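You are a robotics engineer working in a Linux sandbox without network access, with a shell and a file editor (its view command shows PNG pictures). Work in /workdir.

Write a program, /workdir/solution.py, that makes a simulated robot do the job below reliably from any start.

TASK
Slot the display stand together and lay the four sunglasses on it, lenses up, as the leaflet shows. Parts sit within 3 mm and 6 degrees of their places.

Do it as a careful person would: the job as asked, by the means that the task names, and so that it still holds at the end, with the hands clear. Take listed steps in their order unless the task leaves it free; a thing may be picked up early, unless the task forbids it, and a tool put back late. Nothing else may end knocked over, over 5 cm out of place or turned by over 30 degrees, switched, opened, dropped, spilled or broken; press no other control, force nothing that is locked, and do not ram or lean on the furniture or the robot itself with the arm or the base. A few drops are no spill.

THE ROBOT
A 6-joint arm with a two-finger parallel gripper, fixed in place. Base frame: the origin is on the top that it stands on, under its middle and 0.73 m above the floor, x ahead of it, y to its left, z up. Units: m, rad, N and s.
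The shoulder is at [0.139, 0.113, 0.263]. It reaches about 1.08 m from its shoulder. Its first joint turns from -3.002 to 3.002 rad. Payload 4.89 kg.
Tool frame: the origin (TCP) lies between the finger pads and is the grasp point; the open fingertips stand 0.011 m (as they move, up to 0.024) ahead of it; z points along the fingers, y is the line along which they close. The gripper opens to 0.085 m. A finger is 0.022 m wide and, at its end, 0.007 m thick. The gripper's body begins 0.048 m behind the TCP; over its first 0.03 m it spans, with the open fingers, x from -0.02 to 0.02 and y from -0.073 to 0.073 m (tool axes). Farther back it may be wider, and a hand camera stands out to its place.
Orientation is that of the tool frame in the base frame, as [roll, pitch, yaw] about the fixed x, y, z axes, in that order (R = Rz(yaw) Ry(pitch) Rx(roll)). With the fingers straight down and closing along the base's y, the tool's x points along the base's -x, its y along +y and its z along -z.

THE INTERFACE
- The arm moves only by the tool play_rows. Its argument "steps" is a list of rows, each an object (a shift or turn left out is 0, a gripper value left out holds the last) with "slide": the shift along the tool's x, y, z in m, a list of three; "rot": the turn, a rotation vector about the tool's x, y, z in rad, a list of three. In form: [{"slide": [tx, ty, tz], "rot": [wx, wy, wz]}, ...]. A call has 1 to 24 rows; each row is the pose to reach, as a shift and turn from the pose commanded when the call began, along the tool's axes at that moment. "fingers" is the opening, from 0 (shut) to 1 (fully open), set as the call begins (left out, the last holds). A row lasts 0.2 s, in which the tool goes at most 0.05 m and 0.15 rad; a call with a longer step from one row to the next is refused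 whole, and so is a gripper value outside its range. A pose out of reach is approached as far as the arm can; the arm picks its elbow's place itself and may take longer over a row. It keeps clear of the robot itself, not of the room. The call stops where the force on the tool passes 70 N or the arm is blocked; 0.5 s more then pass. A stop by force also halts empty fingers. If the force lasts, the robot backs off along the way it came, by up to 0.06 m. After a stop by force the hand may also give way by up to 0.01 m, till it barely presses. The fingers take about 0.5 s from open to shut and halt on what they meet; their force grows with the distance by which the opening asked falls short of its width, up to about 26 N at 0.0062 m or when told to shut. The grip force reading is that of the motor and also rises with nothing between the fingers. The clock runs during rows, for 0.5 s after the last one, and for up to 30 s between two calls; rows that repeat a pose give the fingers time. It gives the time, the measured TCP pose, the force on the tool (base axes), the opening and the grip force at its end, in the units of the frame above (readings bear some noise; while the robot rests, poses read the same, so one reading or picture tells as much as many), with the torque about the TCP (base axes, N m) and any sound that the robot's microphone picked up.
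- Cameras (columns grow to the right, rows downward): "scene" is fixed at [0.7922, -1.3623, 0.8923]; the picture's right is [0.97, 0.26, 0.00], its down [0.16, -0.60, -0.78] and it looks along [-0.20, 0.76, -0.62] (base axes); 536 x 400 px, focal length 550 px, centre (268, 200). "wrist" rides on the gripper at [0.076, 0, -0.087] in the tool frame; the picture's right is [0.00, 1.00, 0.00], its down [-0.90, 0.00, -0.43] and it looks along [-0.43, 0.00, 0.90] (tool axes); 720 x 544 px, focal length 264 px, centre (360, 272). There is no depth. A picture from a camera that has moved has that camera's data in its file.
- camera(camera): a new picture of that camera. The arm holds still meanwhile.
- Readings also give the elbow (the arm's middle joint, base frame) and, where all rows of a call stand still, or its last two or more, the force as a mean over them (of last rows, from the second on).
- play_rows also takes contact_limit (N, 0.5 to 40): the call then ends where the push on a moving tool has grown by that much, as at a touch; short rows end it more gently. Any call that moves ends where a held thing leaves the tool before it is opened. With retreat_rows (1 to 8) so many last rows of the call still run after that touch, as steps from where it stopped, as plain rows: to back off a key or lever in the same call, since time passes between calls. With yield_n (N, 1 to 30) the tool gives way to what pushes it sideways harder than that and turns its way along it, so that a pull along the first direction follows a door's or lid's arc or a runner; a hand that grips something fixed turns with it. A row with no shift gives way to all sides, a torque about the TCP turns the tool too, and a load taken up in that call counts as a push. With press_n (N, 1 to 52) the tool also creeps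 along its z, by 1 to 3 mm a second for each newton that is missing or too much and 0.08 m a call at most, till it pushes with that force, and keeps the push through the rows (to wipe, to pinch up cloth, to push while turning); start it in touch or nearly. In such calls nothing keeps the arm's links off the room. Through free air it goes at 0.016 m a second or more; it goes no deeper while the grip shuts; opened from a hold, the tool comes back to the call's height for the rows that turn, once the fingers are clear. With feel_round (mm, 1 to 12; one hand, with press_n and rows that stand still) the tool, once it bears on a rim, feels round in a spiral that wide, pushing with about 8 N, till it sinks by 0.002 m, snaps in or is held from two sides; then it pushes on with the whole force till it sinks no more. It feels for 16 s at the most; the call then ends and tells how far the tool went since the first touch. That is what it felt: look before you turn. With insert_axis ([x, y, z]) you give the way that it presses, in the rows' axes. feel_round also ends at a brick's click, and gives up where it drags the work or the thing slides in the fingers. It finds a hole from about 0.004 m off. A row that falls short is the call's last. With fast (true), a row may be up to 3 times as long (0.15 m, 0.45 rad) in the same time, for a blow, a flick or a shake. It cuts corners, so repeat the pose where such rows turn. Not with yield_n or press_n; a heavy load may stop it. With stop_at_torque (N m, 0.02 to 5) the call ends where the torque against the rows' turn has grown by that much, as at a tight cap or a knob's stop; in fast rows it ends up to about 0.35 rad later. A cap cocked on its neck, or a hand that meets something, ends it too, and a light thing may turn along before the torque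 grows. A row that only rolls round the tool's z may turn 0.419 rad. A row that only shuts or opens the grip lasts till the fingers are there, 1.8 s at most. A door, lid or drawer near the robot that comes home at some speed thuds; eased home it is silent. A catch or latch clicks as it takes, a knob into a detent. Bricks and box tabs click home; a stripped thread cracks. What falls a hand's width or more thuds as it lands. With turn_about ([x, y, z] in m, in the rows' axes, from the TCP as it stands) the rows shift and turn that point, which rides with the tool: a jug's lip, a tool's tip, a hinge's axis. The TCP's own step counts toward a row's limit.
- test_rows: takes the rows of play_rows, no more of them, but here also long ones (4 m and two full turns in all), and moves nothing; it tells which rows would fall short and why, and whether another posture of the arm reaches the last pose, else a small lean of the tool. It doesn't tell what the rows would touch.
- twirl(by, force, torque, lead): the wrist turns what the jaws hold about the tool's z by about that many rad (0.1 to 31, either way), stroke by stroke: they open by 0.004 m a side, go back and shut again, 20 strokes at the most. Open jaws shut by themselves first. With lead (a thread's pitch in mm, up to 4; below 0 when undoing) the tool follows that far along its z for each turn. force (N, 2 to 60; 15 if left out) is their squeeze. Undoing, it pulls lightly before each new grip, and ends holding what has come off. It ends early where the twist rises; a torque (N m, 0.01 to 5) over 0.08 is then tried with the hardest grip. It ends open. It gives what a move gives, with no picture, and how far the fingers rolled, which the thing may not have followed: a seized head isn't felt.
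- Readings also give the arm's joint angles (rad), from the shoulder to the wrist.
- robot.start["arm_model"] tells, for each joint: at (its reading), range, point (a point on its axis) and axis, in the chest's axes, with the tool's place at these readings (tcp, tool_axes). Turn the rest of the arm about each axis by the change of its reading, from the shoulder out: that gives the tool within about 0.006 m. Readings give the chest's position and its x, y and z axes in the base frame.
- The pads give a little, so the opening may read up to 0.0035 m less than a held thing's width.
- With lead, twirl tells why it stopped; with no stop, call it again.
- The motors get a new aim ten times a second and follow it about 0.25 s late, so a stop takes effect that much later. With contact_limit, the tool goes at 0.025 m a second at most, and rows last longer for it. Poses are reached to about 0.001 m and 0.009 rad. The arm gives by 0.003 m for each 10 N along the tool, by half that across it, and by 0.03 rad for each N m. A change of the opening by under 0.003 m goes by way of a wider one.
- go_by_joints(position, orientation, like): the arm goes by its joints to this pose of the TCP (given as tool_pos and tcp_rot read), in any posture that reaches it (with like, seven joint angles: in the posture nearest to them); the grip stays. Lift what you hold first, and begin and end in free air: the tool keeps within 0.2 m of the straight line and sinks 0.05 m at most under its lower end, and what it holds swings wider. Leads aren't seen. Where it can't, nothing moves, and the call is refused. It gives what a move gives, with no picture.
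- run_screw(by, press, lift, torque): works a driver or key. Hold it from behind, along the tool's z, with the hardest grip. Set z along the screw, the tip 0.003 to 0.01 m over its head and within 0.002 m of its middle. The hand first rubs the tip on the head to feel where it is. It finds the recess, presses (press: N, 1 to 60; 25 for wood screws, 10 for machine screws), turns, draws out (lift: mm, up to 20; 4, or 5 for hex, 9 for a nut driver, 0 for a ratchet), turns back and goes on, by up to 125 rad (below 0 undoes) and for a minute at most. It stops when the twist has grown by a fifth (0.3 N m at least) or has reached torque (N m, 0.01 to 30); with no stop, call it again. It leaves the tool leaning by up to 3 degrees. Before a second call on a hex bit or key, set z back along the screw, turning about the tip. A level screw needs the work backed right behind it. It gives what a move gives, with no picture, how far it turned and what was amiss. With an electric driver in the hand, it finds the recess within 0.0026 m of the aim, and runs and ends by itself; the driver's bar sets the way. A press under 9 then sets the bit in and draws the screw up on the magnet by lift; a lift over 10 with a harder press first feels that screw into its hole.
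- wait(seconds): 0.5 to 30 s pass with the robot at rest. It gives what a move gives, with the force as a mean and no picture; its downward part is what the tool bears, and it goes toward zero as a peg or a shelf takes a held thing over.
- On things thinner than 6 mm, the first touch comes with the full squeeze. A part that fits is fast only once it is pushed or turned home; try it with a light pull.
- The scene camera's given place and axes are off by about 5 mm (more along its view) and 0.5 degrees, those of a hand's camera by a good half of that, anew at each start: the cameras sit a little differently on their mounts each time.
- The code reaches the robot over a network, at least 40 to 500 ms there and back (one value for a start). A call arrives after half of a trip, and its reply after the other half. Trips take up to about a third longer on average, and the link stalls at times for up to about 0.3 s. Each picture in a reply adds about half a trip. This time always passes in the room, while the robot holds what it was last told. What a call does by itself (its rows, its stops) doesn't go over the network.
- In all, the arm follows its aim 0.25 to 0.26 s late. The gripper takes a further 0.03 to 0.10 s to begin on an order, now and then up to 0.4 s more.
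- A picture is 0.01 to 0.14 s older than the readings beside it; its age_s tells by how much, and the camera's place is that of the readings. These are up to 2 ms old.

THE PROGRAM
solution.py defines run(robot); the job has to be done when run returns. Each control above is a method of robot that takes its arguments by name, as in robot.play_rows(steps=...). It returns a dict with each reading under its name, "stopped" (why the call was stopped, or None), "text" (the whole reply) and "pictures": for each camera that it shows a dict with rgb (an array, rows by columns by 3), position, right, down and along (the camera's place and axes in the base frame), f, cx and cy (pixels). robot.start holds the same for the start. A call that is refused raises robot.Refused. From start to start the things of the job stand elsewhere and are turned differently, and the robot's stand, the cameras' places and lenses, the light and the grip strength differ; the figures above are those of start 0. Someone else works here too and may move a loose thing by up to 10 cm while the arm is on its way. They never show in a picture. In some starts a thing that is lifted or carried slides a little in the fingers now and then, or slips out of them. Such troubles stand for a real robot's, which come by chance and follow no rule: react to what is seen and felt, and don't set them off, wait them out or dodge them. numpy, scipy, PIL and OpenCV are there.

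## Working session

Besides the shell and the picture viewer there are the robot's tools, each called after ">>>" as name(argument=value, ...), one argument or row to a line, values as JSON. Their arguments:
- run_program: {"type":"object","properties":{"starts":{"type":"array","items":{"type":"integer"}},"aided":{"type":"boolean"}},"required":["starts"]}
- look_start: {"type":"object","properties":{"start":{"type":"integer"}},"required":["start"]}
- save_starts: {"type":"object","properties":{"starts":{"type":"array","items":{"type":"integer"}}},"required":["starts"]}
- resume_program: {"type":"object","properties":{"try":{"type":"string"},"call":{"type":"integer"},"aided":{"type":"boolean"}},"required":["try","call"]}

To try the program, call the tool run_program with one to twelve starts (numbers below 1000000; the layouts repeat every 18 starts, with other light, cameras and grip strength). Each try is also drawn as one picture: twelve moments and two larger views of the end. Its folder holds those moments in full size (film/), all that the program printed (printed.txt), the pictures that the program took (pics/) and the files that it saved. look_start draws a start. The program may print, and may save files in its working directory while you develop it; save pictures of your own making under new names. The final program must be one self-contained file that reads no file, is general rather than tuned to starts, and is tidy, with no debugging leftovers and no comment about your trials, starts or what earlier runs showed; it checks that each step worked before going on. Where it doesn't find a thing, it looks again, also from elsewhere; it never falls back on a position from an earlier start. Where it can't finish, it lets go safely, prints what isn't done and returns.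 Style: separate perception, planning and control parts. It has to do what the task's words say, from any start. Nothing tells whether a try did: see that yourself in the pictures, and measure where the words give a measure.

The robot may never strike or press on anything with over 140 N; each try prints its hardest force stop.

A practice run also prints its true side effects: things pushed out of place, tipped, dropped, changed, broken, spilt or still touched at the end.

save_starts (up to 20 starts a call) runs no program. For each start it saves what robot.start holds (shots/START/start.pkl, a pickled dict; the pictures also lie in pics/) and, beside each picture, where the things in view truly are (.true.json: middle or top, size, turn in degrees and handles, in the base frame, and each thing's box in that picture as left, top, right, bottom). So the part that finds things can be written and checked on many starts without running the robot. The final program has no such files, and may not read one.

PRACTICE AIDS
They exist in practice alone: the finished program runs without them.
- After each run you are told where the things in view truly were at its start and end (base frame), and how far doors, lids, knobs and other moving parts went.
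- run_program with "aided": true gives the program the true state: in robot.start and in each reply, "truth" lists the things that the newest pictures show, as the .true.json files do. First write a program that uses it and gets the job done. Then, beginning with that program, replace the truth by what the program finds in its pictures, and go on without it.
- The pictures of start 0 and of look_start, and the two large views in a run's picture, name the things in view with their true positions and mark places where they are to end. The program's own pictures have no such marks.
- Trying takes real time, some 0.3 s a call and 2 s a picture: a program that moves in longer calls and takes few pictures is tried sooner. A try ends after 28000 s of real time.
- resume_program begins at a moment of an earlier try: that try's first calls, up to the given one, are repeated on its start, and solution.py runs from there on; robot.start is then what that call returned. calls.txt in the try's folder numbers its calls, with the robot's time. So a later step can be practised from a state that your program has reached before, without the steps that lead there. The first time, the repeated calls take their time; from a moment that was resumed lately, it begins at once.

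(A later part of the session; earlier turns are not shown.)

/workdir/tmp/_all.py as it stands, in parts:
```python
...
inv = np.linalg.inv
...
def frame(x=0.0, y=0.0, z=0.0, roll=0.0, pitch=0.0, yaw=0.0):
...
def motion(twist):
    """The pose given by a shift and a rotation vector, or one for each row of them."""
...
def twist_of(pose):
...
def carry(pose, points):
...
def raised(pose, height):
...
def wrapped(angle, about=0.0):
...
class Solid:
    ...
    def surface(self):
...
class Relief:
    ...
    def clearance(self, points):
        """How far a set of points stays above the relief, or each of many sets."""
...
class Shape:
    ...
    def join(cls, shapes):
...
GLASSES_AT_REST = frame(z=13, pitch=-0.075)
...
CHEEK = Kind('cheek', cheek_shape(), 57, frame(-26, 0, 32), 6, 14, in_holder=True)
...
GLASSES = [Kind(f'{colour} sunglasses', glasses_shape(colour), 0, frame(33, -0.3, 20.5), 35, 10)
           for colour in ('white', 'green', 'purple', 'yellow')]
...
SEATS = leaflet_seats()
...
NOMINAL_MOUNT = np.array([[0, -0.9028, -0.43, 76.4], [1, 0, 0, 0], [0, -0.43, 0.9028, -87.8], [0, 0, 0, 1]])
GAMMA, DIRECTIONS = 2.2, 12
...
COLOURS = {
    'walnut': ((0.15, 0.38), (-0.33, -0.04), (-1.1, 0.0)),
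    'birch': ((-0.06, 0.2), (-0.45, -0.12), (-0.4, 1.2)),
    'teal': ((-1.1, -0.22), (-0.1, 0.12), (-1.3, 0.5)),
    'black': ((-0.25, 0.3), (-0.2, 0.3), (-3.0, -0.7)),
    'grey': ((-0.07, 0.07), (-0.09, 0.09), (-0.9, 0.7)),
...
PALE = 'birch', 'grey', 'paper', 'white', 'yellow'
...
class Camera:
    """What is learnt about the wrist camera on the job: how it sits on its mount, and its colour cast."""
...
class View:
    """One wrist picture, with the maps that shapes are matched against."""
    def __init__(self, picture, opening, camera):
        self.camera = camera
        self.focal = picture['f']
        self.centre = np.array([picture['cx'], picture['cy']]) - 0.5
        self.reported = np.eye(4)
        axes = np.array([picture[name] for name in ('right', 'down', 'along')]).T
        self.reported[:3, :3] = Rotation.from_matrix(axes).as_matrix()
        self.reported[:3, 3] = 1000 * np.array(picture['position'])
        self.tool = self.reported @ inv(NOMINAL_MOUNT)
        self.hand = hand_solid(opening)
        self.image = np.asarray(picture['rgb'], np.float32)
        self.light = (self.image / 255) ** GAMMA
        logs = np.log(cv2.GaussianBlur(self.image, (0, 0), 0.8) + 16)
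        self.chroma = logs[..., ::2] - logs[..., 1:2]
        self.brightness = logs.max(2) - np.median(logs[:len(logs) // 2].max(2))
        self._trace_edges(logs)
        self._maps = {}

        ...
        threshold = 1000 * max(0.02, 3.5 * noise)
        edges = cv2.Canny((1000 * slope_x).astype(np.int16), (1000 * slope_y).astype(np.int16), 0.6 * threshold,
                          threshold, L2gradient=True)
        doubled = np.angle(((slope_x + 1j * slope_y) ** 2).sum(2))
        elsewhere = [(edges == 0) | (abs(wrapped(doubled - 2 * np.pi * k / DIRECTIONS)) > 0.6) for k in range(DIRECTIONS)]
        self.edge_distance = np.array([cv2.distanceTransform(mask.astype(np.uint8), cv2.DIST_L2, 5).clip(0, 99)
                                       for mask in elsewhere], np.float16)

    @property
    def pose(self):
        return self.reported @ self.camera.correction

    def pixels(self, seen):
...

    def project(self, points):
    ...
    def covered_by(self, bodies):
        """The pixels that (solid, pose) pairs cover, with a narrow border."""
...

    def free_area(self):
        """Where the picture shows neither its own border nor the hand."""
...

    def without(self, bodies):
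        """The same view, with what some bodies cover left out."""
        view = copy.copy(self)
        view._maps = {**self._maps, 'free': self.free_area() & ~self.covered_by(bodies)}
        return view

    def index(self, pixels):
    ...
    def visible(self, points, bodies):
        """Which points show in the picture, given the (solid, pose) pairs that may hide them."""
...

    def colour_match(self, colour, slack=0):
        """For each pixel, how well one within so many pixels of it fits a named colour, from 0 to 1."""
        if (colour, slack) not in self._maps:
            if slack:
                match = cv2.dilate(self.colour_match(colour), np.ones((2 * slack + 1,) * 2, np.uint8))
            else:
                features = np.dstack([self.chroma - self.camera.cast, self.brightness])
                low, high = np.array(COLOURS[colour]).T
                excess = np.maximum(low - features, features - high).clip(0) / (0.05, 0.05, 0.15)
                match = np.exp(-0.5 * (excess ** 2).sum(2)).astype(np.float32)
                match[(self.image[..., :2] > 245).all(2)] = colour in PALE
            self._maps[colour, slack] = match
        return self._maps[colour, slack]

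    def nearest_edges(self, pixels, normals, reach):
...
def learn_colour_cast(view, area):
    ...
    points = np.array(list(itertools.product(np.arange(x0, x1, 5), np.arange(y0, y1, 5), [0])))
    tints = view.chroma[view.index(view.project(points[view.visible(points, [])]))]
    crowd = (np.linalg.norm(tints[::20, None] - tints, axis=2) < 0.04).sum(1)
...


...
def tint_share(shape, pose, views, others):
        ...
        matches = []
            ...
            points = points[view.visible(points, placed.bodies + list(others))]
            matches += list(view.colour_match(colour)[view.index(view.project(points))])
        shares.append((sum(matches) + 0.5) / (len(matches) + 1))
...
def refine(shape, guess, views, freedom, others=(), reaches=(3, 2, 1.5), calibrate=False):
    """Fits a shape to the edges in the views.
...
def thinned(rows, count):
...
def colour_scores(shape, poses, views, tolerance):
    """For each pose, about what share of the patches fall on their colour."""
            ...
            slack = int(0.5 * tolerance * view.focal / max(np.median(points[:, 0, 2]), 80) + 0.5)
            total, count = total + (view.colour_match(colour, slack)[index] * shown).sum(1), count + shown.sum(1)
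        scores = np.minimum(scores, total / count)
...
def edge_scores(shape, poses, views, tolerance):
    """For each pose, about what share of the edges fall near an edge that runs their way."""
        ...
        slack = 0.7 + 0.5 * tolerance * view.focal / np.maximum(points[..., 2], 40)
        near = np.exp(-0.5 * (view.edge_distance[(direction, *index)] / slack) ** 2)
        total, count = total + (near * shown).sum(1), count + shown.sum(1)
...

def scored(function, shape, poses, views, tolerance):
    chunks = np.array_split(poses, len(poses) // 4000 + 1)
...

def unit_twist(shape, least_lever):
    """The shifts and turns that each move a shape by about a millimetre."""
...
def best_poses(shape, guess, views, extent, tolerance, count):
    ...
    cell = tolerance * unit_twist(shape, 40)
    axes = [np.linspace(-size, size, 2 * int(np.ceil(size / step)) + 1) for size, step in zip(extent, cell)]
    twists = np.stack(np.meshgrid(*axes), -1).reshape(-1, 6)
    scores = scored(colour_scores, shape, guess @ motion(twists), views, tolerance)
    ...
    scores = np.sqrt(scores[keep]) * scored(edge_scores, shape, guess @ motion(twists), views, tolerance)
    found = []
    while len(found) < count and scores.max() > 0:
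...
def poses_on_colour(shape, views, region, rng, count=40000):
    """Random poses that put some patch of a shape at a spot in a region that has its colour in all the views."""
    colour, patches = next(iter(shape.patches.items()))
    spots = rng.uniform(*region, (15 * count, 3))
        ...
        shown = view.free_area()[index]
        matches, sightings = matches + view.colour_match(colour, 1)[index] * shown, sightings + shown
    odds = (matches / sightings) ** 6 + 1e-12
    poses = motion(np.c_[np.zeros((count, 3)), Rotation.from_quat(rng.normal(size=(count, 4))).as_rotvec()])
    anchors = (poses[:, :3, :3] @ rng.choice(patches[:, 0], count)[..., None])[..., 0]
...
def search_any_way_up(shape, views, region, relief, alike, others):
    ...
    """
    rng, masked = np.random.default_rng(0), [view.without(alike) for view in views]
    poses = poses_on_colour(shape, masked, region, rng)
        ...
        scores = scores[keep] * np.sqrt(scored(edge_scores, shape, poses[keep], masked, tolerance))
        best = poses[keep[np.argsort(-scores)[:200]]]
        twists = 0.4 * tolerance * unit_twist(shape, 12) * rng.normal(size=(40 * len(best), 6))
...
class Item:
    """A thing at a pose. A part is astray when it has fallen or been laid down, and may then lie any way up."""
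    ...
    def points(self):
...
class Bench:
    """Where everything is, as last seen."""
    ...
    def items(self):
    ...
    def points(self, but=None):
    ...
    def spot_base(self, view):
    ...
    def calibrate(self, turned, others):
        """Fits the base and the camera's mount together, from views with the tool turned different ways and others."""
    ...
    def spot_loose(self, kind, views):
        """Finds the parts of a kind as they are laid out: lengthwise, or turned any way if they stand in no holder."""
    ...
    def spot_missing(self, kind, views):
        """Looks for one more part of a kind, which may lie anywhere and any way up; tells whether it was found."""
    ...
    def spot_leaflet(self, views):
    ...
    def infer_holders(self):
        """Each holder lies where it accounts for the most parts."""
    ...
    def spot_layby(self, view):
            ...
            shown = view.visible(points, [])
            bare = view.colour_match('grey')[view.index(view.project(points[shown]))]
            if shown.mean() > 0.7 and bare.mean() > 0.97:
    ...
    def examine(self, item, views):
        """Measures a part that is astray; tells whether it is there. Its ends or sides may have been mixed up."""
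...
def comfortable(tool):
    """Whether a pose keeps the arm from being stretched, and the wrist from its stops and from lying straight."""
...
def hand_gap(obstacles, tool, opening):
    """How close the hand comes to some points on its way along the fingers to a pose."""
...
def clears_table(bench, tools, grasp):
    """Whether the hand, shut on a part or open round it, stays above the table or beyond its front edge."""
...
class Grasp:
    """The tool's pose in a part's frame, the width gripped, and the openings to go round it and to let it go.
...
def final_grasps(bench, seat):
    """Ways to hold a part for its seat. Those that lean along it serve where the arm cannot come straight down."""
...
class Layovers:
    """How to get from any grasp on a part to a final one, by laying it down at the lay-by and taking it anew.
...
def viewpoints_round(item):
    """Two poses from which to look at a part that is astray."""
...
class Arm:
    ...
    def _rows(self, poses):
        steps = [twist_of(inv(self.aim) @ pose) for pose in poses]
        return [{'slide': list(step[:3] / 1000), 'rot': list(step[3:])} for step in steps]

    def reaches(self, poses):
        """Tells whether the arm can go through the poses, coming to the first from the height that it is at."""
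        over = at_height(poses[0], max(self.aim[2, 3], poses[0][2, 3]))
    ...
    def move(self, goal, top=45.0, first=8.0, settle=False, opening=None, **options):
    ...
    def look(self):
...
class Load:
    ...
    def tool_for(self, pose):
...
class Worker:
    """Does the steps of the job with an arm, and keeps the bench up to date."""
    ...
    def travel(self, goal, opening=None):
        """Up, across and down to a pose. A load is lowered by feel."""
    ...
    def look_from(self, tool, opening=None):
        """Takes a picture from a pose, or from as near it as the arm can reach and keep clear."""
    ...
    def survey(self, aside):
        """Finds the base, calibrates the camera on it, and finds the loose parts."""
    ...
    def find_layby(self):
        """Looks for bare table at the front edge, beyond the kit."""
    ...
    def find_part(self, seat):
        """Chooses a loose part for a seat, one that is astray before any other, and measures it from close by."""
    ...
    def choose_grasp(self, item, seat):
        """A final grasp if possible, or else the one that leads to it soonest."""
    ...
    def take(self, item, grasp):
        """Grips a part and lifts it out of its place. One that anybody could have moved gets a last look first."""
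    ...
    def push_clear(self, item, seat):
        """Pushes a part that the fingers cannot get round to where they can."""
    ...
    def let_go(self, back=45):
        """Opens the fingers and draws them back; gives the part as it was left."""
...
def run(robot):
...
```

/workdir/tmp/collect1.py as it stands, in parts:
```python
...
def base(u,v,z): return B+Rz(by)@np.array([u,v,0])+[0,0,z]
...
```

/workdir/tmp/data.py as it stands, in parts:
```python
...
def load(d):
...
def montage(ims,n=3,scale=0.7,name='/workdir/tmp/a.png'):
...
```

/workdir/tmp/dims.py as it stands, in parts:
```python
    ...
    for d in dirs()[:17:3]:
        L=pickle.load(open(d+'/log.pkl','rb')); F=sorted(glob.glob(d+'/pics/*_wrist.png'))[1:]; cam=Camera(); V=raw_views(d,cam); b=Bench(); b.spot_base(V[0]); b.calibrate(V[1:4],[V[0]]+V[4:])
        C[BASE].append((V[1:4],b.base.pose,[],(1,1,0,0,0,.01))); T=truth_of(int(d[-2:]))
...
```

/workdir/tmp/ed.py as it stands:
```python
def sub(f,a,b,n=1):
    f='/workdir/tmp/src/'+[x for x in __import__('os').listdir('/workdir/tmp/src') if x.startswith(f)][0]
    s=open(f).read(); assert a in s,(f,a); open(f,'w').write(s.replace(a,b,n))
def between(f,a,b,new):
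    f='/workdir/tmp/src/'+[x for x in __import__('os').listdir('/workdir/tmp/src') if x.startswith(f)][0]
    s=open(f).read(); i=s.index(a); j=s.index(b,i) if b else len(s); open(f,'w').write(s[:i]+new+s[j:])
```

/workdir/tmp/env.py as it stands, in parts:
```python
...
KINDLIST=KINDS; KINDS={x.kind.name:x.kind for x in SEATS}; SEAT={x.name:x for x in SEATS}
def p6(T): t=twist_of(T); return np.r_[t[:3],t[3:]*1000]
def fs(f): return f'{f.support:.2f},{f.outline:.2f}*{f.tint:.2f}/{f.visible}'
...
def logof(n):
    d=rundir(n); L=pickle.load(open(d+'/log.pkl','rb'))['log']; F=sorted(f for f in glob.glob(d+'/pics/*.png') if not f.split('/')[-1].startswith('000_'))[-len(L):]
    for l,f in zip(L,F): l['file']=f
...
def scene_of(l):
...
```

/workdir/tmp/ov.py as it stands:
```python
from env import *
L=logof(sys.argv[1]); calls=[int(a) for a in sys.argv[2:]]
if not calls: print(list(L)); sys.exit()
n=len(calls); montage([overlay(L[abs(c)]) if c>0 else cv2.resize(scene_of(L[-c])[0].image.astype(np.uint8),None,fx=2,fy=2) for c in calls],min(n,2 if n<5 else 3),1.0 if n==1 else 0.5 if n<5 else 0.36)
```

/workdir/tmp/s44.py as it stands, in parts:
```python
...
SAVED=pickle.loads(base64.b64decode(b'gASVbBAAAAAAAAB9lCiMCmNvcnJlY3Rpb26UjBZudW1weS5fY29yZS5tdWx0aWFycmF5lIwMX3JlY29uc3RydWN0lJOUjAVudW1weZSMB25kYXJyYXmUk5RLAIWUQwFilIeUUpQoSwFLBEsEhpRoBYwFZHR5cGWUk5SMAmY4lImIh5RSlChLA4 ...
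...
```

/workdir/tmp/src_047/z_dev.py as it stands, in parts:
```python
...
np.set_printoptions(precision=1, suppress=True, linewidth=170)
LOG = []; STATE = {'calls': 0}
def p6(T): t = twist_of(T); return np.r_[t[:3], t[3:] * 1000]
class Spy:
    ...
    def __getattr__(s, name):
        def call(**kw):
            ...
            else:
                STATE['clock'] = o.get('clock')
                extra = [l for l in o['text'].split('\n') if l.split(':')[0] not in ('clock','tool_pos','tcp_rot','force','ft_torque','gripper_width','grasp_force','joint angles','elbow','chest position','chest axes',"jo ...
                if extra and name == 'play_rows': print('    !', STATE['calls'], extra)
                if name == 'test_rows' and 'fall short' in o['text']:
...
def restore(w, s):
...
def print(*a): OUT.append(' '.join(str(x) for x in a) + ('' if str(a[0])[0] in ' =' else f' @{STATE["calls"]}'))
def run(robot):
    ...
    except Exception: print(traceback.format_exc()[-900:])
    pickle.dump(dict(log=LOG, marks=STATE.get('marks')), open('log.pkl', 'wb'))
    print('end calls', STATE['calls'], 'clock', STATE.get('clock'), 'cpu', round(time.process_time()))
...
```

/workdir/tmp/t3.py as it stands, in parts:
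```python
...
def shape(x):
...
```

View /workdir/tmp/a.png

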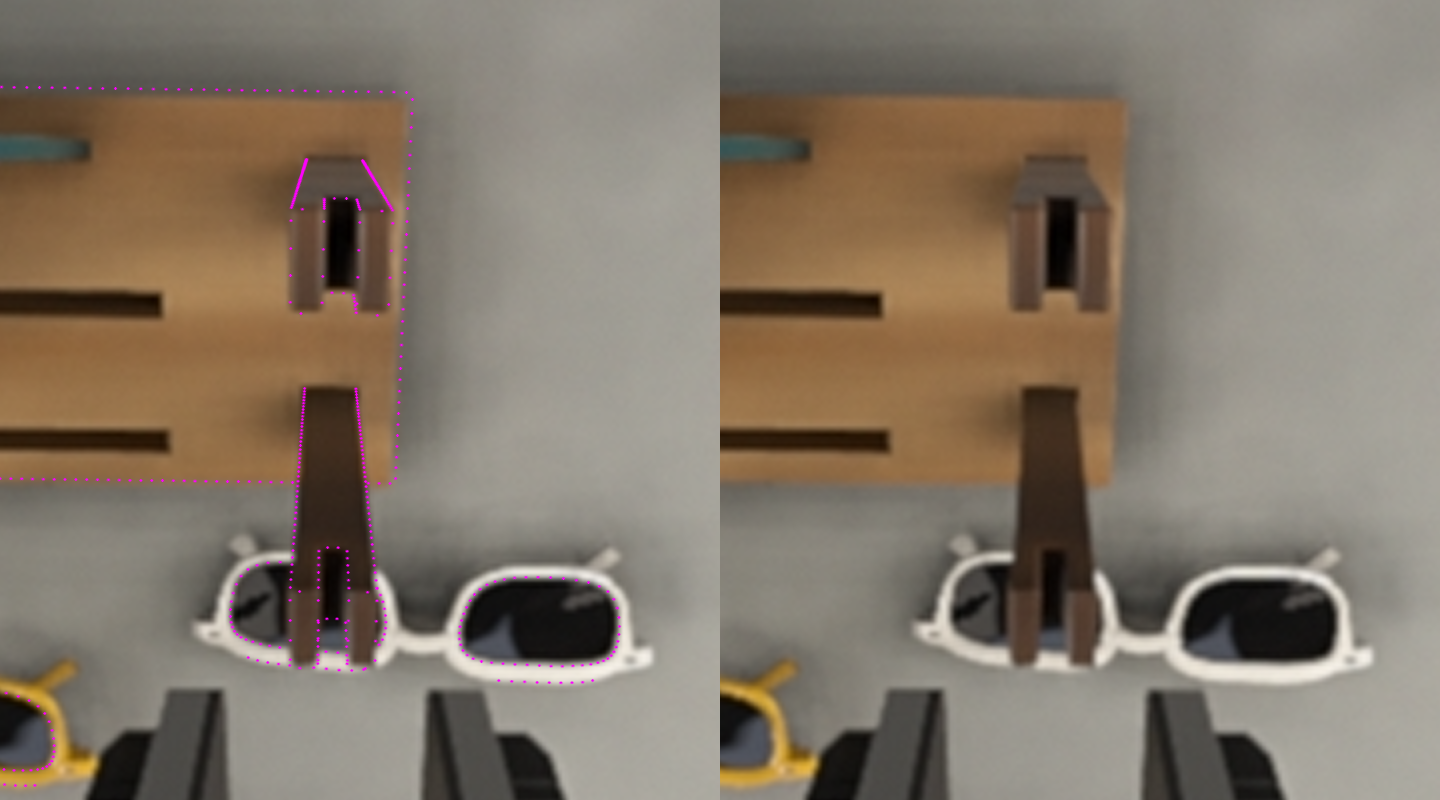

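```bash
cd /workdir/tmp; python3 ov.py 047_start72 243 245 354 358
```

```text
(no output)
```

View /workdir/tmp/a.png

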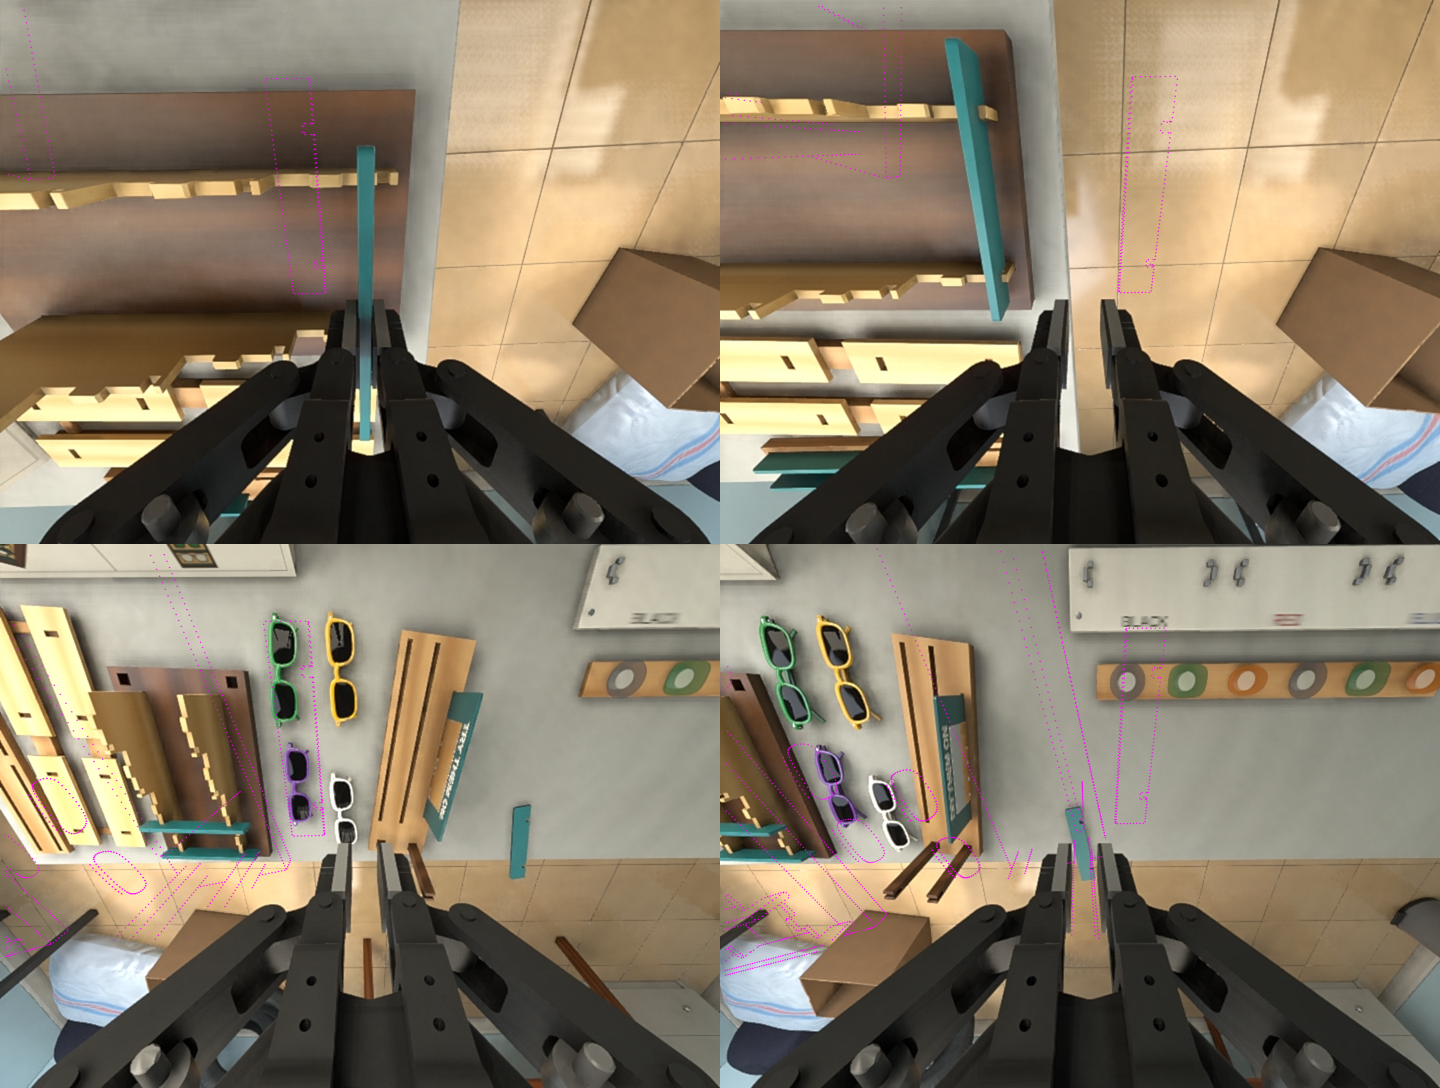

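```bash
cd /workdir; ls runs/047_start72/pics | wc -l; ls runs/047_start72/pics | head -8; ls runs/047_start72/pics | tail -6; python3 -c "
import pickle;print(len(pickle.load(open('runs/047_start72/log.pkl','rb'))['log']))"; ls runs/047_start72/pics | grep png | tr '\n' ' ' | sed 's/_wrist.png//g' | cut -c1-700
```

```text
388
000_scene.json
000_scene.png
000_wrist.json
000_wrist.png
004_wrist.json
004_wrist.png
008_wrist.json
008_wrist.png
990_wrist.json
990_wrist.png
993_wrist.json
993_wrist.png
997_wrist.json
997_wrist.png
192
000_scene.png 000 004 008 011 014 016 019 021 025 037 065 068 081 099 1007 1011 1014 1018 1027 102 1031 1034 1038 1047 1051 1054 1058 1068 1072 1075 1079 113 126 128 139 171 175 187 189 192 194 196 199 229 231 256 258 287 289 301 303 305 307 310 312 324 326 328 330 332 334 346 348 350 353 355 357 384 386 397 399 401 403 405 410 419 423 433 437 440 444 454 458 461 465 475 479 482 486 496 500 503 507 517 521 524 528 540 544 547 551 563 565 567 569 571 575 578 582 592 596 599 603 612 617 620 624 633 637 640 644 654 658 661 665 674 678 682 686 695 699 702 706 716 720 723 727 738 740 742 744 746 751 754 758 767 771 774 778 788 792 795 799 810 814 817 821 831 835 838 842 851 855 858 862 872 876 87
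```

```bash
cd /workdir/tmp; python3 - <<'E'
s=open('env.py').read()
s=s.replace("F=sorted(f for f in glob.glob(d+'/pics/*.png') if not f.split('/')[-1].startswith('000_'))[-len(L):]","F=sorted((f for f in glob.glob(d+'/pics/*.png') if not f.split('/')[-1].startswith('000_')),key=lambda f:int(f.split('/')[-1].split('_')[0]))[-len(L):]")
open('env.py','w').write(s)
E
python3 ov.py 047_start72 243 245 354 358
```

```text
(no output)
```

View /workdir/tmp/a.png

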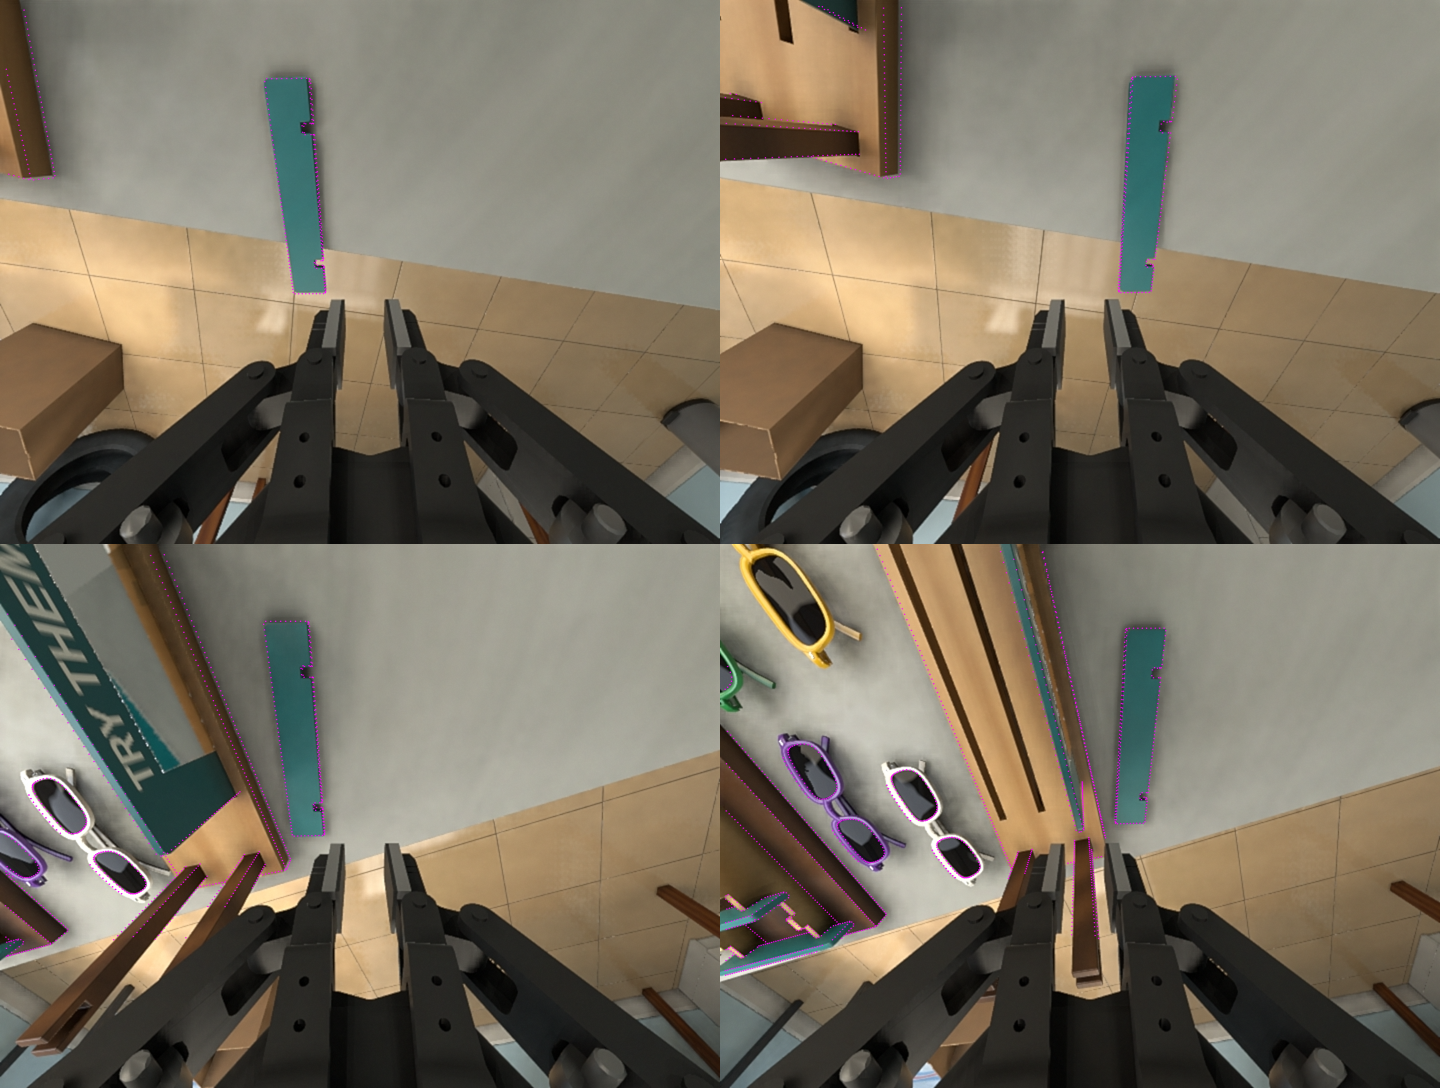

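```bash
cd /workdir/tmp; python3 - <<'E'
import pickle,numpy as np
s=pickle.load(open('/workdir/shots/0/start.pkl','rb'))
m=s['arm_model']; print(m if not isinstance(m,dict) else '\n'.join(f'{k}: {v}' for k,v in m.items()))
E
cat > mem.py <<'E'
import resource
def rss(): return resource.getrusage(resource.RUSAGE_SELF).ru_maxrss//1024
from env import *
print('import',rss())
L=logof('047_start73'); C=list(L)[:7]; cam=Camera()
V=[View(dict(L[c]['pic'],rgb=cv2.imread(L[c]['file'])[:,:,::-1].copy()),20,cam) for c in C]; print('views',rss())
b=Bench(); t=time.process_time()
b.spot_base(V[0]); print('base',rss()); b.calibrate(V[1:4],[V[0]]+V[4:6]); print('cal',rss())
W=[V[0]]+V[4:6]
for k in KINDLIST: b.spot_loose(k,W); print(k.name,rss(),round(time.process_time()-t),end='; ')
b.infer_holders(); b.spot_leaflet([V[6]]+W); print('leaflet',rss())
b.loose.pop(); b.spot_missing(KINDLIST[-1],W); print('missing',rss(),round(time.process_time()-t))
b.layby=frame(649,200)
for n in ('first cheek','rail of step 1','yellow sunglasses'):
    s=SEAT[n]; 
    if s.supports: b.fitted={x:Item(CHEEK,b.base.pose@x.place) for x in s.supports}
    Layovers(b,s.kind,final_grasps(b,s)); print(n,rss(),round(time.process_time()-t))
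E
python3 mem.py
```

```text
at: [-0.60877, 0.23597, 0.0, 1.61722, 1.85319, 1.5708, -0.60825]
range: [[-2.96706, 2.96706], [-1.65806, 1.95477], [0.0, 0.0], [0.03491, 2.86234], [-1.15192, 4.76475], [-2.96706, 2.96706], [-3.05433, 3.05433]]
point: [[0.06, 0.0, 0.0], [0.1389, 0.1132, 0.0], [0.1389, 0.1132, 0.0], [0.1455, -0.0511, 0.4133], [0.4544, -0.2663, 0.304], [0.527, -0.1622, 0.304], [0.609, -0.2193, 0.204]]
axis: [[0.0, 0.0, 1.0], [0.5718, 0.8204, 0.0], [0.0, 0.0, 0.0], [0.5718, 0.8204, 0.0], [-0.5718, -0.8204, 0.0], [-0.8204, 0.5718, 0.0], [0.0, 0.0, -1.0]]
slides: [False, False, False, False, False, False, False]
tcp: [0.609, -0.2193, 0.062]
tool_axes: [[-1.0, 0.0005, 0.0], [0.0005, 1.0, 0.0], [0.0, 0.0, -1.0]]
import 96
views 302
base 486
cal 486
cheek 486 10; rail 486 11; board 486 14; post 486 16; sign 486 17; white sunglasses 486 18; green sunglasses 486 19; purple sunglasses 486 20; yellow sunglasses 486 21; leaflet 488
missing 775 31
first cheek 775 35
rail of step 1 775 38
yellow sunglasses 775 39
```

```bash
cd /workdir/tmp
cat > p3.py <<'E'
from ed import *
between('b_','''        self.image = np.asarray(picture''','''    @property
    def pose''','''        self.image = np.asarray(picture['rgb'], np.uint8)
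        self.light = ((np.arange(256, dtype=np.float32) / 255) ** GAMMA)[self.image]
        logs = self._logs()
        self.chroma = (logs[..., ::2] - logs[..., 1:2]).astype(np.float16)
        self.brightness = (logs.max(2) - np.median(logs[:len(logs) // 2].max(2))).astype(np.float16)
        self._maps = {}

    def _logs(self):
        return np.log(cv2.GaussianBlur(self.image.astype(np.float32), (0, 0), 0.8) + 16)

    @functools.cached_property
    def edge_distance(self):
        """For each direction and pixel, how many quarter pixels away the nearest edge is that runs that way."""
        slope_x, slope_y = (cv2.Sobel(self._logs(), cv2.CV_32F, *order) / 8 for order in ((1, 0), (0, 1)))
        noise = np.median(np.hypot(slope_x, slope_y).max(2))
        threshold = 1000 * max(0.02, 3.5 * noise)
        edges = cv2.Canny((1000 * slope_x).astype(np.int16), (1000 * slope_y).astype(np.int16), 0.6 * threshold,
                          threshold, L2gradient=True)
        doubled = np.arctan2((2 * slope_x * slope_y).sum(2), (slope_x ** 2 - slope_y ** 2).sum(2))
        maps = []
        for k in range(DIRECTIONS):
            elsewhere = (edges == 0) | (abs(wrapped(doubled - 2 * np.pi * k / DIRECTIONS)) > 0.6)
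            gaps = cv2.distanceTransform(elsewhere.astype(np.uint8), cv2.DIST_L2, 5)
            maps.append((4 * gaps + 0.5).clip(0, 255).astype(np.uint8))
        return np.array(maps)

''')
sub('b_','''                features = np.dstack([self.chroma - self.camera.cast, self.brightness])
                low, high = np.array(COLOURS[colour]).T
                excess = np.maximum(low - features, features - high).clip(0) / (0.05, 0.05, 0.15)
                match = np.exp(-0.5 * (excess ** 2).sum(2)).astype(np.float32)
                match[(self.image[..., :2] > 245).all(2)] = colour in PALE
            self._maps[colour, slack] = match
        return self._maps[colour, slack]
''','''                features = np.dstack([self.chroma, self.brightness]) - np.float32([*self.camera.cast, 0])
                low, high = np.float32(COLOURS[colour]).T
                excess = np.maximum(low - features, features - high).clip(0) / np.float32([0.05, 0.05, 0.15])
                match = (255 * np.exp(-0.5 * (excess ** 2).sum(2))).astype(np.uint8)
                match[(self.image[..., :2] > 245).all(2)] = 255 * (colour in PALE)
            self._maps[colour, slack] = match
        return self._maps[colour, slack]

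    def colour_match(self, colour, index, slack=0):
        """For some pixels, how well one within the slack round each fits a named colour, from 0 to 1."""
        return self._colour_map(colour, slack)[index] / np.float32(255)
''')
sub('b_','''    def colour_match(self, colour, slack=0):
        """For each pixel, how well one within so many pixels of it fits a named colour, from 0 to 1."""
''','''    def _colour_map(self, colour, slack):
''')
sub('b_','cv2.dilate(self.colour_match(colour), np.ones','cv2.dilate(self._colour_map(colour, 0), np.ones')
sub('b_','view.colour_match(colour)[view.index(view.project(points))]','view.colour_match(colour, view.index(view.project(points)))')
sub('b_','view.colour_match(colour, slack)[index]','view.colour_match(colour, index, slack)')
sub('b_','view.colour_match(colour, 1)[index]','view.colour_match(colour, index, 1)')
sub('c_',"view.colour_match('grey')[view.index(view.project(points[shown]))]","view.colour_match('grey', view.index(view.project(points[shown])))")
sub('b_','tints = view.chroma[view.index(view.project(points[view.visible(points, [])]))]','tints = view.chroma[view.index(view.project(points[view.visible(points, [])]))].astype(np.float32)')
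sub('b_','(view.edge_distance[(direction, *index)] / slack)','(view.edge_distance[(direction, *index)] / (4 * slack))')
between('b_','def scored(','def unit_twist','''def in_chunks(function, rows):
    """Applies a function to a few thousand rows at a time, which keeps the memory needed small."""
    return np.concatenate([function(chunk) for chunk in np.array_split(rows, len(rows) // 3000 + 1)])


''')
between('b_','''    twists = np.stack(np.meshgrid''','''    found = []''','''    twists = np.stack(np.meshgrid(*axes, copy=False), -1).reshape(-1, 6)
    scores = in_chunks(lambda chunk: colour_scores(shape, guess @ motion(chunk), views, tolerance), twists)
    keep = np.argsort(-scores)[:max((scores > 0.5).sum(), 2000)]
    twists, scores = twists[keep], np.sqrt(scores[keep])
    scores *= in_chunks(lambda chunk: edge_scores(shape, guess @ motion(chunk), views, tolerance), twists)
''')
between('b_','''    colour, patches = next(iter(shape.patches''','''    poses = motion(np.c_[np.zeros((count''','''    def odds_of(points):
        matches, sightings = 0.0, 0.5
        for view in views:
            index = view.index(view.project(points))
            shown = view.free_area()[index]
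            matches, sightings = matches + view.colour_match(colour, index, 1) * shown, sightings + shown
        return (matches / sightings) ** 6 + 1e-12

    colour, patches = next(iter(shape.patches.items()))
    spots = rng.uniform(*region, (15 * count, 3))
    odds = in_chunks(odds_of, spots)
''')
between('b_','''    rng, masked = np.random.default_rng(0)''','''        best = poses[keep''','''    def first_scores(chunk):
        placed = outline @ chunk[:, :3, :3].transpose(0, 2, 1) + chunk[:, None, :3, 3]
        rests = (placed[..., 2].min(1) > -tolerance - 5) & (relief.clearance(placed) < tolerance + 5)
        return colour_scores(shape, chunk, masked, tolerance) * rests

    rng, masked = np.random.default_rng(0), [view.without(alike) for view in views]
    poses = poses_on_colour(shape, masked, region, rng)
    outline = thinned(np.vstack([carry(place, solid.surface()) for solid, place in shape.bodies]), 120)
    for tolerance in 14 * 0.7 ** np.arange(8):
        scores = in_chunks(first_scores, poses)
        keep = np.argsort(-scores)[:4000]
        scores = scores[keep] * np.sqrt(edge_scores(shape, poses[keep], masked, tolerance))
''')
sub('b_','''        view = copy.copy(self)
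        view._maps = {**self._maps, 'free': self.free_area() & ~self.covered_by(bodies)}
        return view
''','''        view = copy.copy(self)
        view.free_area, view.edge_distance = self.free_area & ~self.covered_by(bodies), self.edge_distance
        return view
''')
between('b_','    def free_area(self):','    def without','''    @functools.cached_property
    def free_area(self):
        """Where the picture shows neither its own border nor the hand."""
        return np.pad(~self.covered_by([(self.hand, self.tool)])[5:-5, 5:-5], 5)

''')
sub('b_','free_area()','free_area',99)
sub('b_','self._maps','self._colour_maps',99)
# unwrapped rows
sub('e_','''        steps = [twist_of(inv(self.aim) @ pose) for pose in poses]
''','''        steps = [twist_of(inv(self.aim) @ pose) for pose in poses]
        for before, step in zip(steps, steps[1:]):
            if np.linalg.norm(step[3:] - before[3:]) > np.pi:
                step[3:] *= 1 - 2 * np.pi / np.linalg.norm(step[3:])
''')
# dev logging
sub('z_','''                STATE['clock'] = o.get('clock')
''','''                STATE['clock'] = o.get('clock')
                if name == 'play_rows': MOVES.append((STATE['calls'], len(kw['steps']), {k: v for k, v in kw.items() if k != 'steps'}, o['tool_pos'], o['tcp_rot'], o['force'], o['gripper_width'], o['stopped']))
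''')
sub('z_',"LOG = []; STATE","LOG = []; MOVES = []; STATE")
sub('z_',"dict(log=LOG, marks","dict(log=LOG, moves=MOVES, marks")
E
python3 p3.py; python3 mem.py; cat e12.py
```

```text
import 96
views 169
base 280
cal 280
cheek 280 10; rail 280 12; board 280 15; post 280 16; sign 280 18; white sunglasses 280 19; green sunglasses 280 20; purple sunglasses 280 21; yellow sunglasses 280 22; leaflet 285
missing 303 31
first cheek 303 36
rail of step 1 303 39
yellow sunglasses 303 40
def experiment(robot):
    w = Worker(robot); restore(w, SAVED); arm = w.arm
    w.look_around(0)
    seat = [s for s in SEATS if s not in w.bench.fitted][0]
    print('result', w.fit(seat))
```

```bash
cd /workdir/tmp; python3 - <<'E'
from ed import *
sub('b_','axes = [np.linspace(-size, size, 2 * int(np.ceil(size / step)) + 1) for size, step in zip(extent, cell)]','''axes = [np.linspace(-size, size, 2 * int(np.ceil(size / step)) + 1, dtype=np.float32)
            for size, step in zip(extent, cell)]''')
E
cat > e20.py <<'E'
def experiment(robot):
    w = Worker(robot); restore(w, SAVED); arm = w.arm
    seat = [s for s in SEATS if s not in w.bench.fitted][0]
    item = w.find_part(seat)
    w.push_clear(item, seat)
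    for m in MOVES[-8:]: print(m)
E
python3 build.py e20.py 047_start72 358; sed -n '356,360p' ../runs/047_start72/calls.txt
```

```text
resume at call 358
356 912.1 s play_rows
357 913.7 s play_rows
358 914.3 s camera
359 926.8 s play_rows
360 931.1 s play_rows
```

>>> resume_program(
  try="047_start72",
  call=358,
  aided=true,
)

```text
start 72: the program ran to its end; ended at 949 s after 14 calls; force stops 0; side effects: none; picture: runs/048_start72/film.png
truly, at the start (base frame, m): stand base middle [0.474, -0.379, 0.009], turned 88.0 degrees; stepped cheek middle [0.426, -0.081, 0.057], turned 83.0 degrees; forked post middle [0.598, -0.095, 0.075], turned 83.0 degrees; stepped cheek middle [0.43, -0.045, 0.057], turned 83.0 degrees; forked post middle [0.605, -0.039, 0.075], turned 83.0 degrees; mirror sign middle [0.453, -0.01, 0.054], turned 173.0 degrees; front rail middle [0.533, -0.707, 0.018], turned 180.0 degrees; shelf board middle [0.518, -0.61, 0.015], turned 177.0 degrees; white sunglasses middle [0.542, -0.157, 0.013], turned -176.0 degrees; front rail middle [0.361, -0.705, 0.018], turned 180.0 degrees; shelf board middle [0.333, -0.6, 0.015], turned 177.0 degrees; green sunglasses middle [0.335, -0.231, 0.013], turned 175.0 degrees; front rail middle [0.534, -0.671, 0.018], turned 180.0 degrees; shelf board middle [0.523, -0.531, 0.015], turned 177.0 degrees; purple sunglasses middle [0.495, -0.228, 0.013], turned 178.0 degrees; front rail middle [0.362, -0.669, 0.018], turned 180.0 degrees
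truly, at the end (base frame, m): stand base middle [0.474, -0.379, 0.009], turned 88.0 degrees; stepped cheek middle [0.486, -0.329, 0.057], turned 88.0 degrees; forked post middle [0.598, -0.095, 0.075], turned 83.0 degrees; stepped cheek middle [0.482, -0.429, 0.057], turned 88.0 degrees; forked post middle [0.605, -0.039, 0.075], turned 83.0 degrees; mirror sign middle [0.453, -0.01, 0.054], turned 173.0 degrees; front rail middle [0.541, -0.381, 0.06], turned 88.0 degrees; shelf board middle [0.518, -0.61, 0.015], turned 177.0 degrees; white sunglasses middle [0.542, -0.157, 0.013], turned -176.0 degrees; front rail middle [0.361, -0.705, 0.018], turned 180.0 degrees; shelf board middle [0.333, -0.6, 0.015], turned 177.0 degrees; green sunglasses middle [0.335, -0.231, 0.013], turned 175.0 degrees; front rail middle [0.604, -0.383, 0.038], turned 88.0 degrees; shelf board middle [0.523, -0.531, 0.015], turned 177.0 degrees; purple sunglasses middle [0.495, -0.228, 0.013], turned 178.0 degrees; front rail middle [0.532, 0.035, 0.003], turned 160.0 degrees
(364, 2, {}, [0.5521, -0.0209, 0.1422], [-3.141, 0.002, 2.794], [-0.5, 0.3, -0.6], 0.0199, None) @372
(366, 4, {}, [0.5527, -0.0214, 0.1865], [-3.141, 0.003, 2.794], [0.7, 0.6, -0.4], 0.0199, None) @372
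(367, 16, {'fingers': 0.0}, [0.6176, 0.0084, 0.1865], [-3.14, 0.0, 1.229], [0.1, 0.5, -0.5], 0.0, None) @372
(368, 11, {}, [0.6192, 0.0084, 0.0626], [3.137, 0.021, 1.229], [-1.4, 0.0, 14.6], 0.0, None) @372
(369, 9, {'contact_limit': 3}, [0.6184, 0.0076, 0.0631], [3.141, 0.014, 1.228], [0.1, 0.2, 3.6], 0.0, "stopped in row 2: the force on the tool changed by as much as was asked; the commanded pose now lies on the row's line, as far along as the tool got") @372
(370, 2, {'yield_n': 30}, [0.6171, 0.0085, 0.0638], [-3.138, 0.004, 1.23], [-0.2, -0.6, 1.9], 0.0, None) @372
(371, 7, {'contact_limit': 4}, [0.596, 0.0156, 0.0642], [-3.14, 0.002, 1.228], [0.0, -0.2, -0.2], 0.0, None) @372
(372, 6, {}, [0.5968, 0.0149, 0.1041], [-3.14, 0.002, 1.228], [0.3, -0.4, -1.0], 0.0, None) @372
end calls 372 clock 949.2 cpu 10 @372
```

```bash
cd /workdir/tmp; cat > e21.py <<'E'
def experiment(robot):
    w = Worker(robot); arm, b = w.arm, w.bench
    w.survey(0); w.find_layby()
    seat = [s for s in SEATS if s.kind is GLASSES[2]][0]
    item = w.find_part(seat); w.take(item, w.choose_grasp(item, seat))
    load = arm.load; pose = b.layby @ frame(-45, 30, 0, yaw=-np.pi / 2)
    tool = load.tool_for(pose); w.travel(raised(tool, 20)); arm.move(raised(tool, -8), 1.2, 1.2, contact_limit=1.5); w.let_go()
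    item = Item(load.kind, pose, True); b.loose.append(item)
    print('exam', b.examine(item, [w.look_from(t, 20) for t in viewpoints_round(item)]))
    mid = item.middle
    for az, el in ((0, 90), (-0.6, 50), (-0.9, 8), (-0.9, 25), (-1.3, 20), (-0.4, 10), (-1.57, 40), (1.57, 45), (3.14, 50), (0, 35), (0.5, 25)):
        el = np.radians(el); d = np.array([np.cos(az) * np.cos(el), np.sin(az) * np.cos(el), np.sin(el)])
        z = -d; x = np.array([-np.sin(az), np.cos(az), 0]); y = np.cross(z, x)
        cam = np.eye(4); cam[:3, :3] = np.c_[x, y, z]; cam[:3, 3] = mid + 150 * d
        for turn in (0, np.pi / 2, -np.pi / 2, np.pi):
            t = cam @ frame(yaw=turn) @ inv(NOMINAL_MOUNT)
            g = Grasp(np.eye(4), 85, 0, 0)
            if comfortable(t) and clears_table(b, raised(t, -8), g) and hand_gap(b.points(), t, 85) > 8 and arm.reaches([t]):
                w.travel(t, 85); arm.look(); print('view', az, round(np.degrees(el)), round(turn, 1)); break
E
python3 build.py e21.py
```

```text
(no output)
```

>>> run_program(
  starts=[0],
  aided=true,
)

```text
start 0: the program ran to its end; ended at 164 s after 72 calls; force stops 0; side effects: none; picture: runs/049_start0/film.png
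truly, at the start (base frame, m): stand base middle [0.474, -0.379, 0.009], turned 88.0 degrees; stepped cheek middle [0.426, -0.081, 0.057], turned 83.0 degrees; forked post middle [0.598, -0.095, 0.075], turned 83.0 degrees; stepped cheek middle [0.43, -0.045, 0.057], turned 83.0 degrees; forked post middle [0.605, -0.039, 0.075], turned 83.0 degrees; mirror sign middle [0.453, -0.01, 0.054], turned 173.0 degrees; front rail middle [0.533, -0.707, 0.018], turned 180.0 degrees; shelf board middle [0.518, -0.61, 0.015], turned 177.0 degrees; white sunglasses middle [0.542, -0.157, 0.013], turned -176.0 degrees; front rail middle [0.361, -0.705, 0.018], turned 180.0 degrees; shelf board middle [0.333, -0.6, 0.015], turned 177.0 degrees; green sunglasses middle [0.335, -0.231, 0.013], turned 175.0 degrees; front rail middle [0.534, -0.671, 0.018], turned 180.0 degrees; shelf board middle [0.523, -0.531, 0.015], turned 177.0 degrees; purple sunglasses middle [0.495, -0.228, 0.013], turned 178.0 degrees; front rail middle [0.362, -0.669, 0.018], turned 180.0 degrees
truly, at the end (base frame, m): stand base middle [0.474, -0.379, 0.009], turned 88.0 degrees; stepped cheek middle [0.426, -0.081, 0.057], turned 83.0 degrees; forked post middle [0.598, -0.095, 0.075], turned 83.0 degrees; stepped cheek middle [0.43, -0.045, 0.057], turned 83.0 degrees; forked post middle [0.605, -0.039, 0.075], turned 83.0 degrees; mirror sign middle [0.453, -0.01, 0.054], turned 173.0 degrees; front rail middle [0.533, -0.707, 0.018], turned 180.0 degrees; shelf board middle [0.518, -0.61, 0.015], turned 177.0 degrees; white sunglasses middle [0.542, -0.157, 0.013], turned -176.0 degrees; front rail middle [0.361, -0.705, 0.018], turned 180.0 degrees; shelf board middle [0.333, -0.6, 0.015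], turned 177.0 degrees; green sunglasses middle [0.335, -0.231, 0.013], turned 175.0 degrees; front rail middle [0.534, -0.671, 0.018], turned 180.0 degrees; shelf board middle [0.523, -0.531, 0.015], turned 177.0 degrees; purple sunglasses middle [0.605, 0.192, 0.013], turned 90.0 degrees; front rail middle [0.362, -0.669, 0.018], turned 180.0 degrees
view 0 90 0 @42
view -0.6 50 3.1 @47
view -0.9 8 3.1 @52
view -0.9 25 3.1 @57
view -1.3 20 3.1 @62
view -1.57 40 3.1 @65
view 1.57 45 3.1 @69
view 3.14 50 3.1 @72
end calls 72 clock 163.4 cpu 30 @72
```

```bash
cd /workdir/tmp; cat > g2.py <<'E'
from env import *
L=logof('049_start0'); C=[42,47,52,57,62,65,69,72]
V=[scene_of(L[c])[0] for c in C]; b=scene_of(L[72])[1]
for v in V: v.camera=V[0].camera
it=b.loose[-1]; f=refine(it.kind.shape,it.pose,[V[0],V[1],V[5],V[6],V[7]],(2,2,0,0,0,.03)); print(fs(f),p6(inv(it.pose)@f.pose))
P=f.pose@GLASSES_AT_REST   # the frame's own coordinates
pickle.dump(P,open('gP.pkl','wb'))
def crop(v,extra=None,s=4):
    c=v.project(P[:3,3][None])[0]; x0,y0=int(c[0]-120),int(c[1]-75)
    im=cv2.resize(v.image[y0:y0+150,x0:x0+240],None,fx=s*0.75,fy=s*0.75,interpolation=cv2.INTER_CUBIC)
    if extra is not None:
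        for q in v.project(carry(P,extra)): cv2.circle(im,tuple(int(t) for t in (q-(x0,y0)+0.5)*s*0.75*8-4),7,(255,255,0),-1,cv2.LINE_AA,3)
    return im
if __name__=='__main__': montage([crop(v) for v in V],2,0.85)
E
python3 g2.py
```

```text
0.80,0.80*0.94/590 [ 0.04 -0.2   0.   -0.   -0.   -2.73]
```

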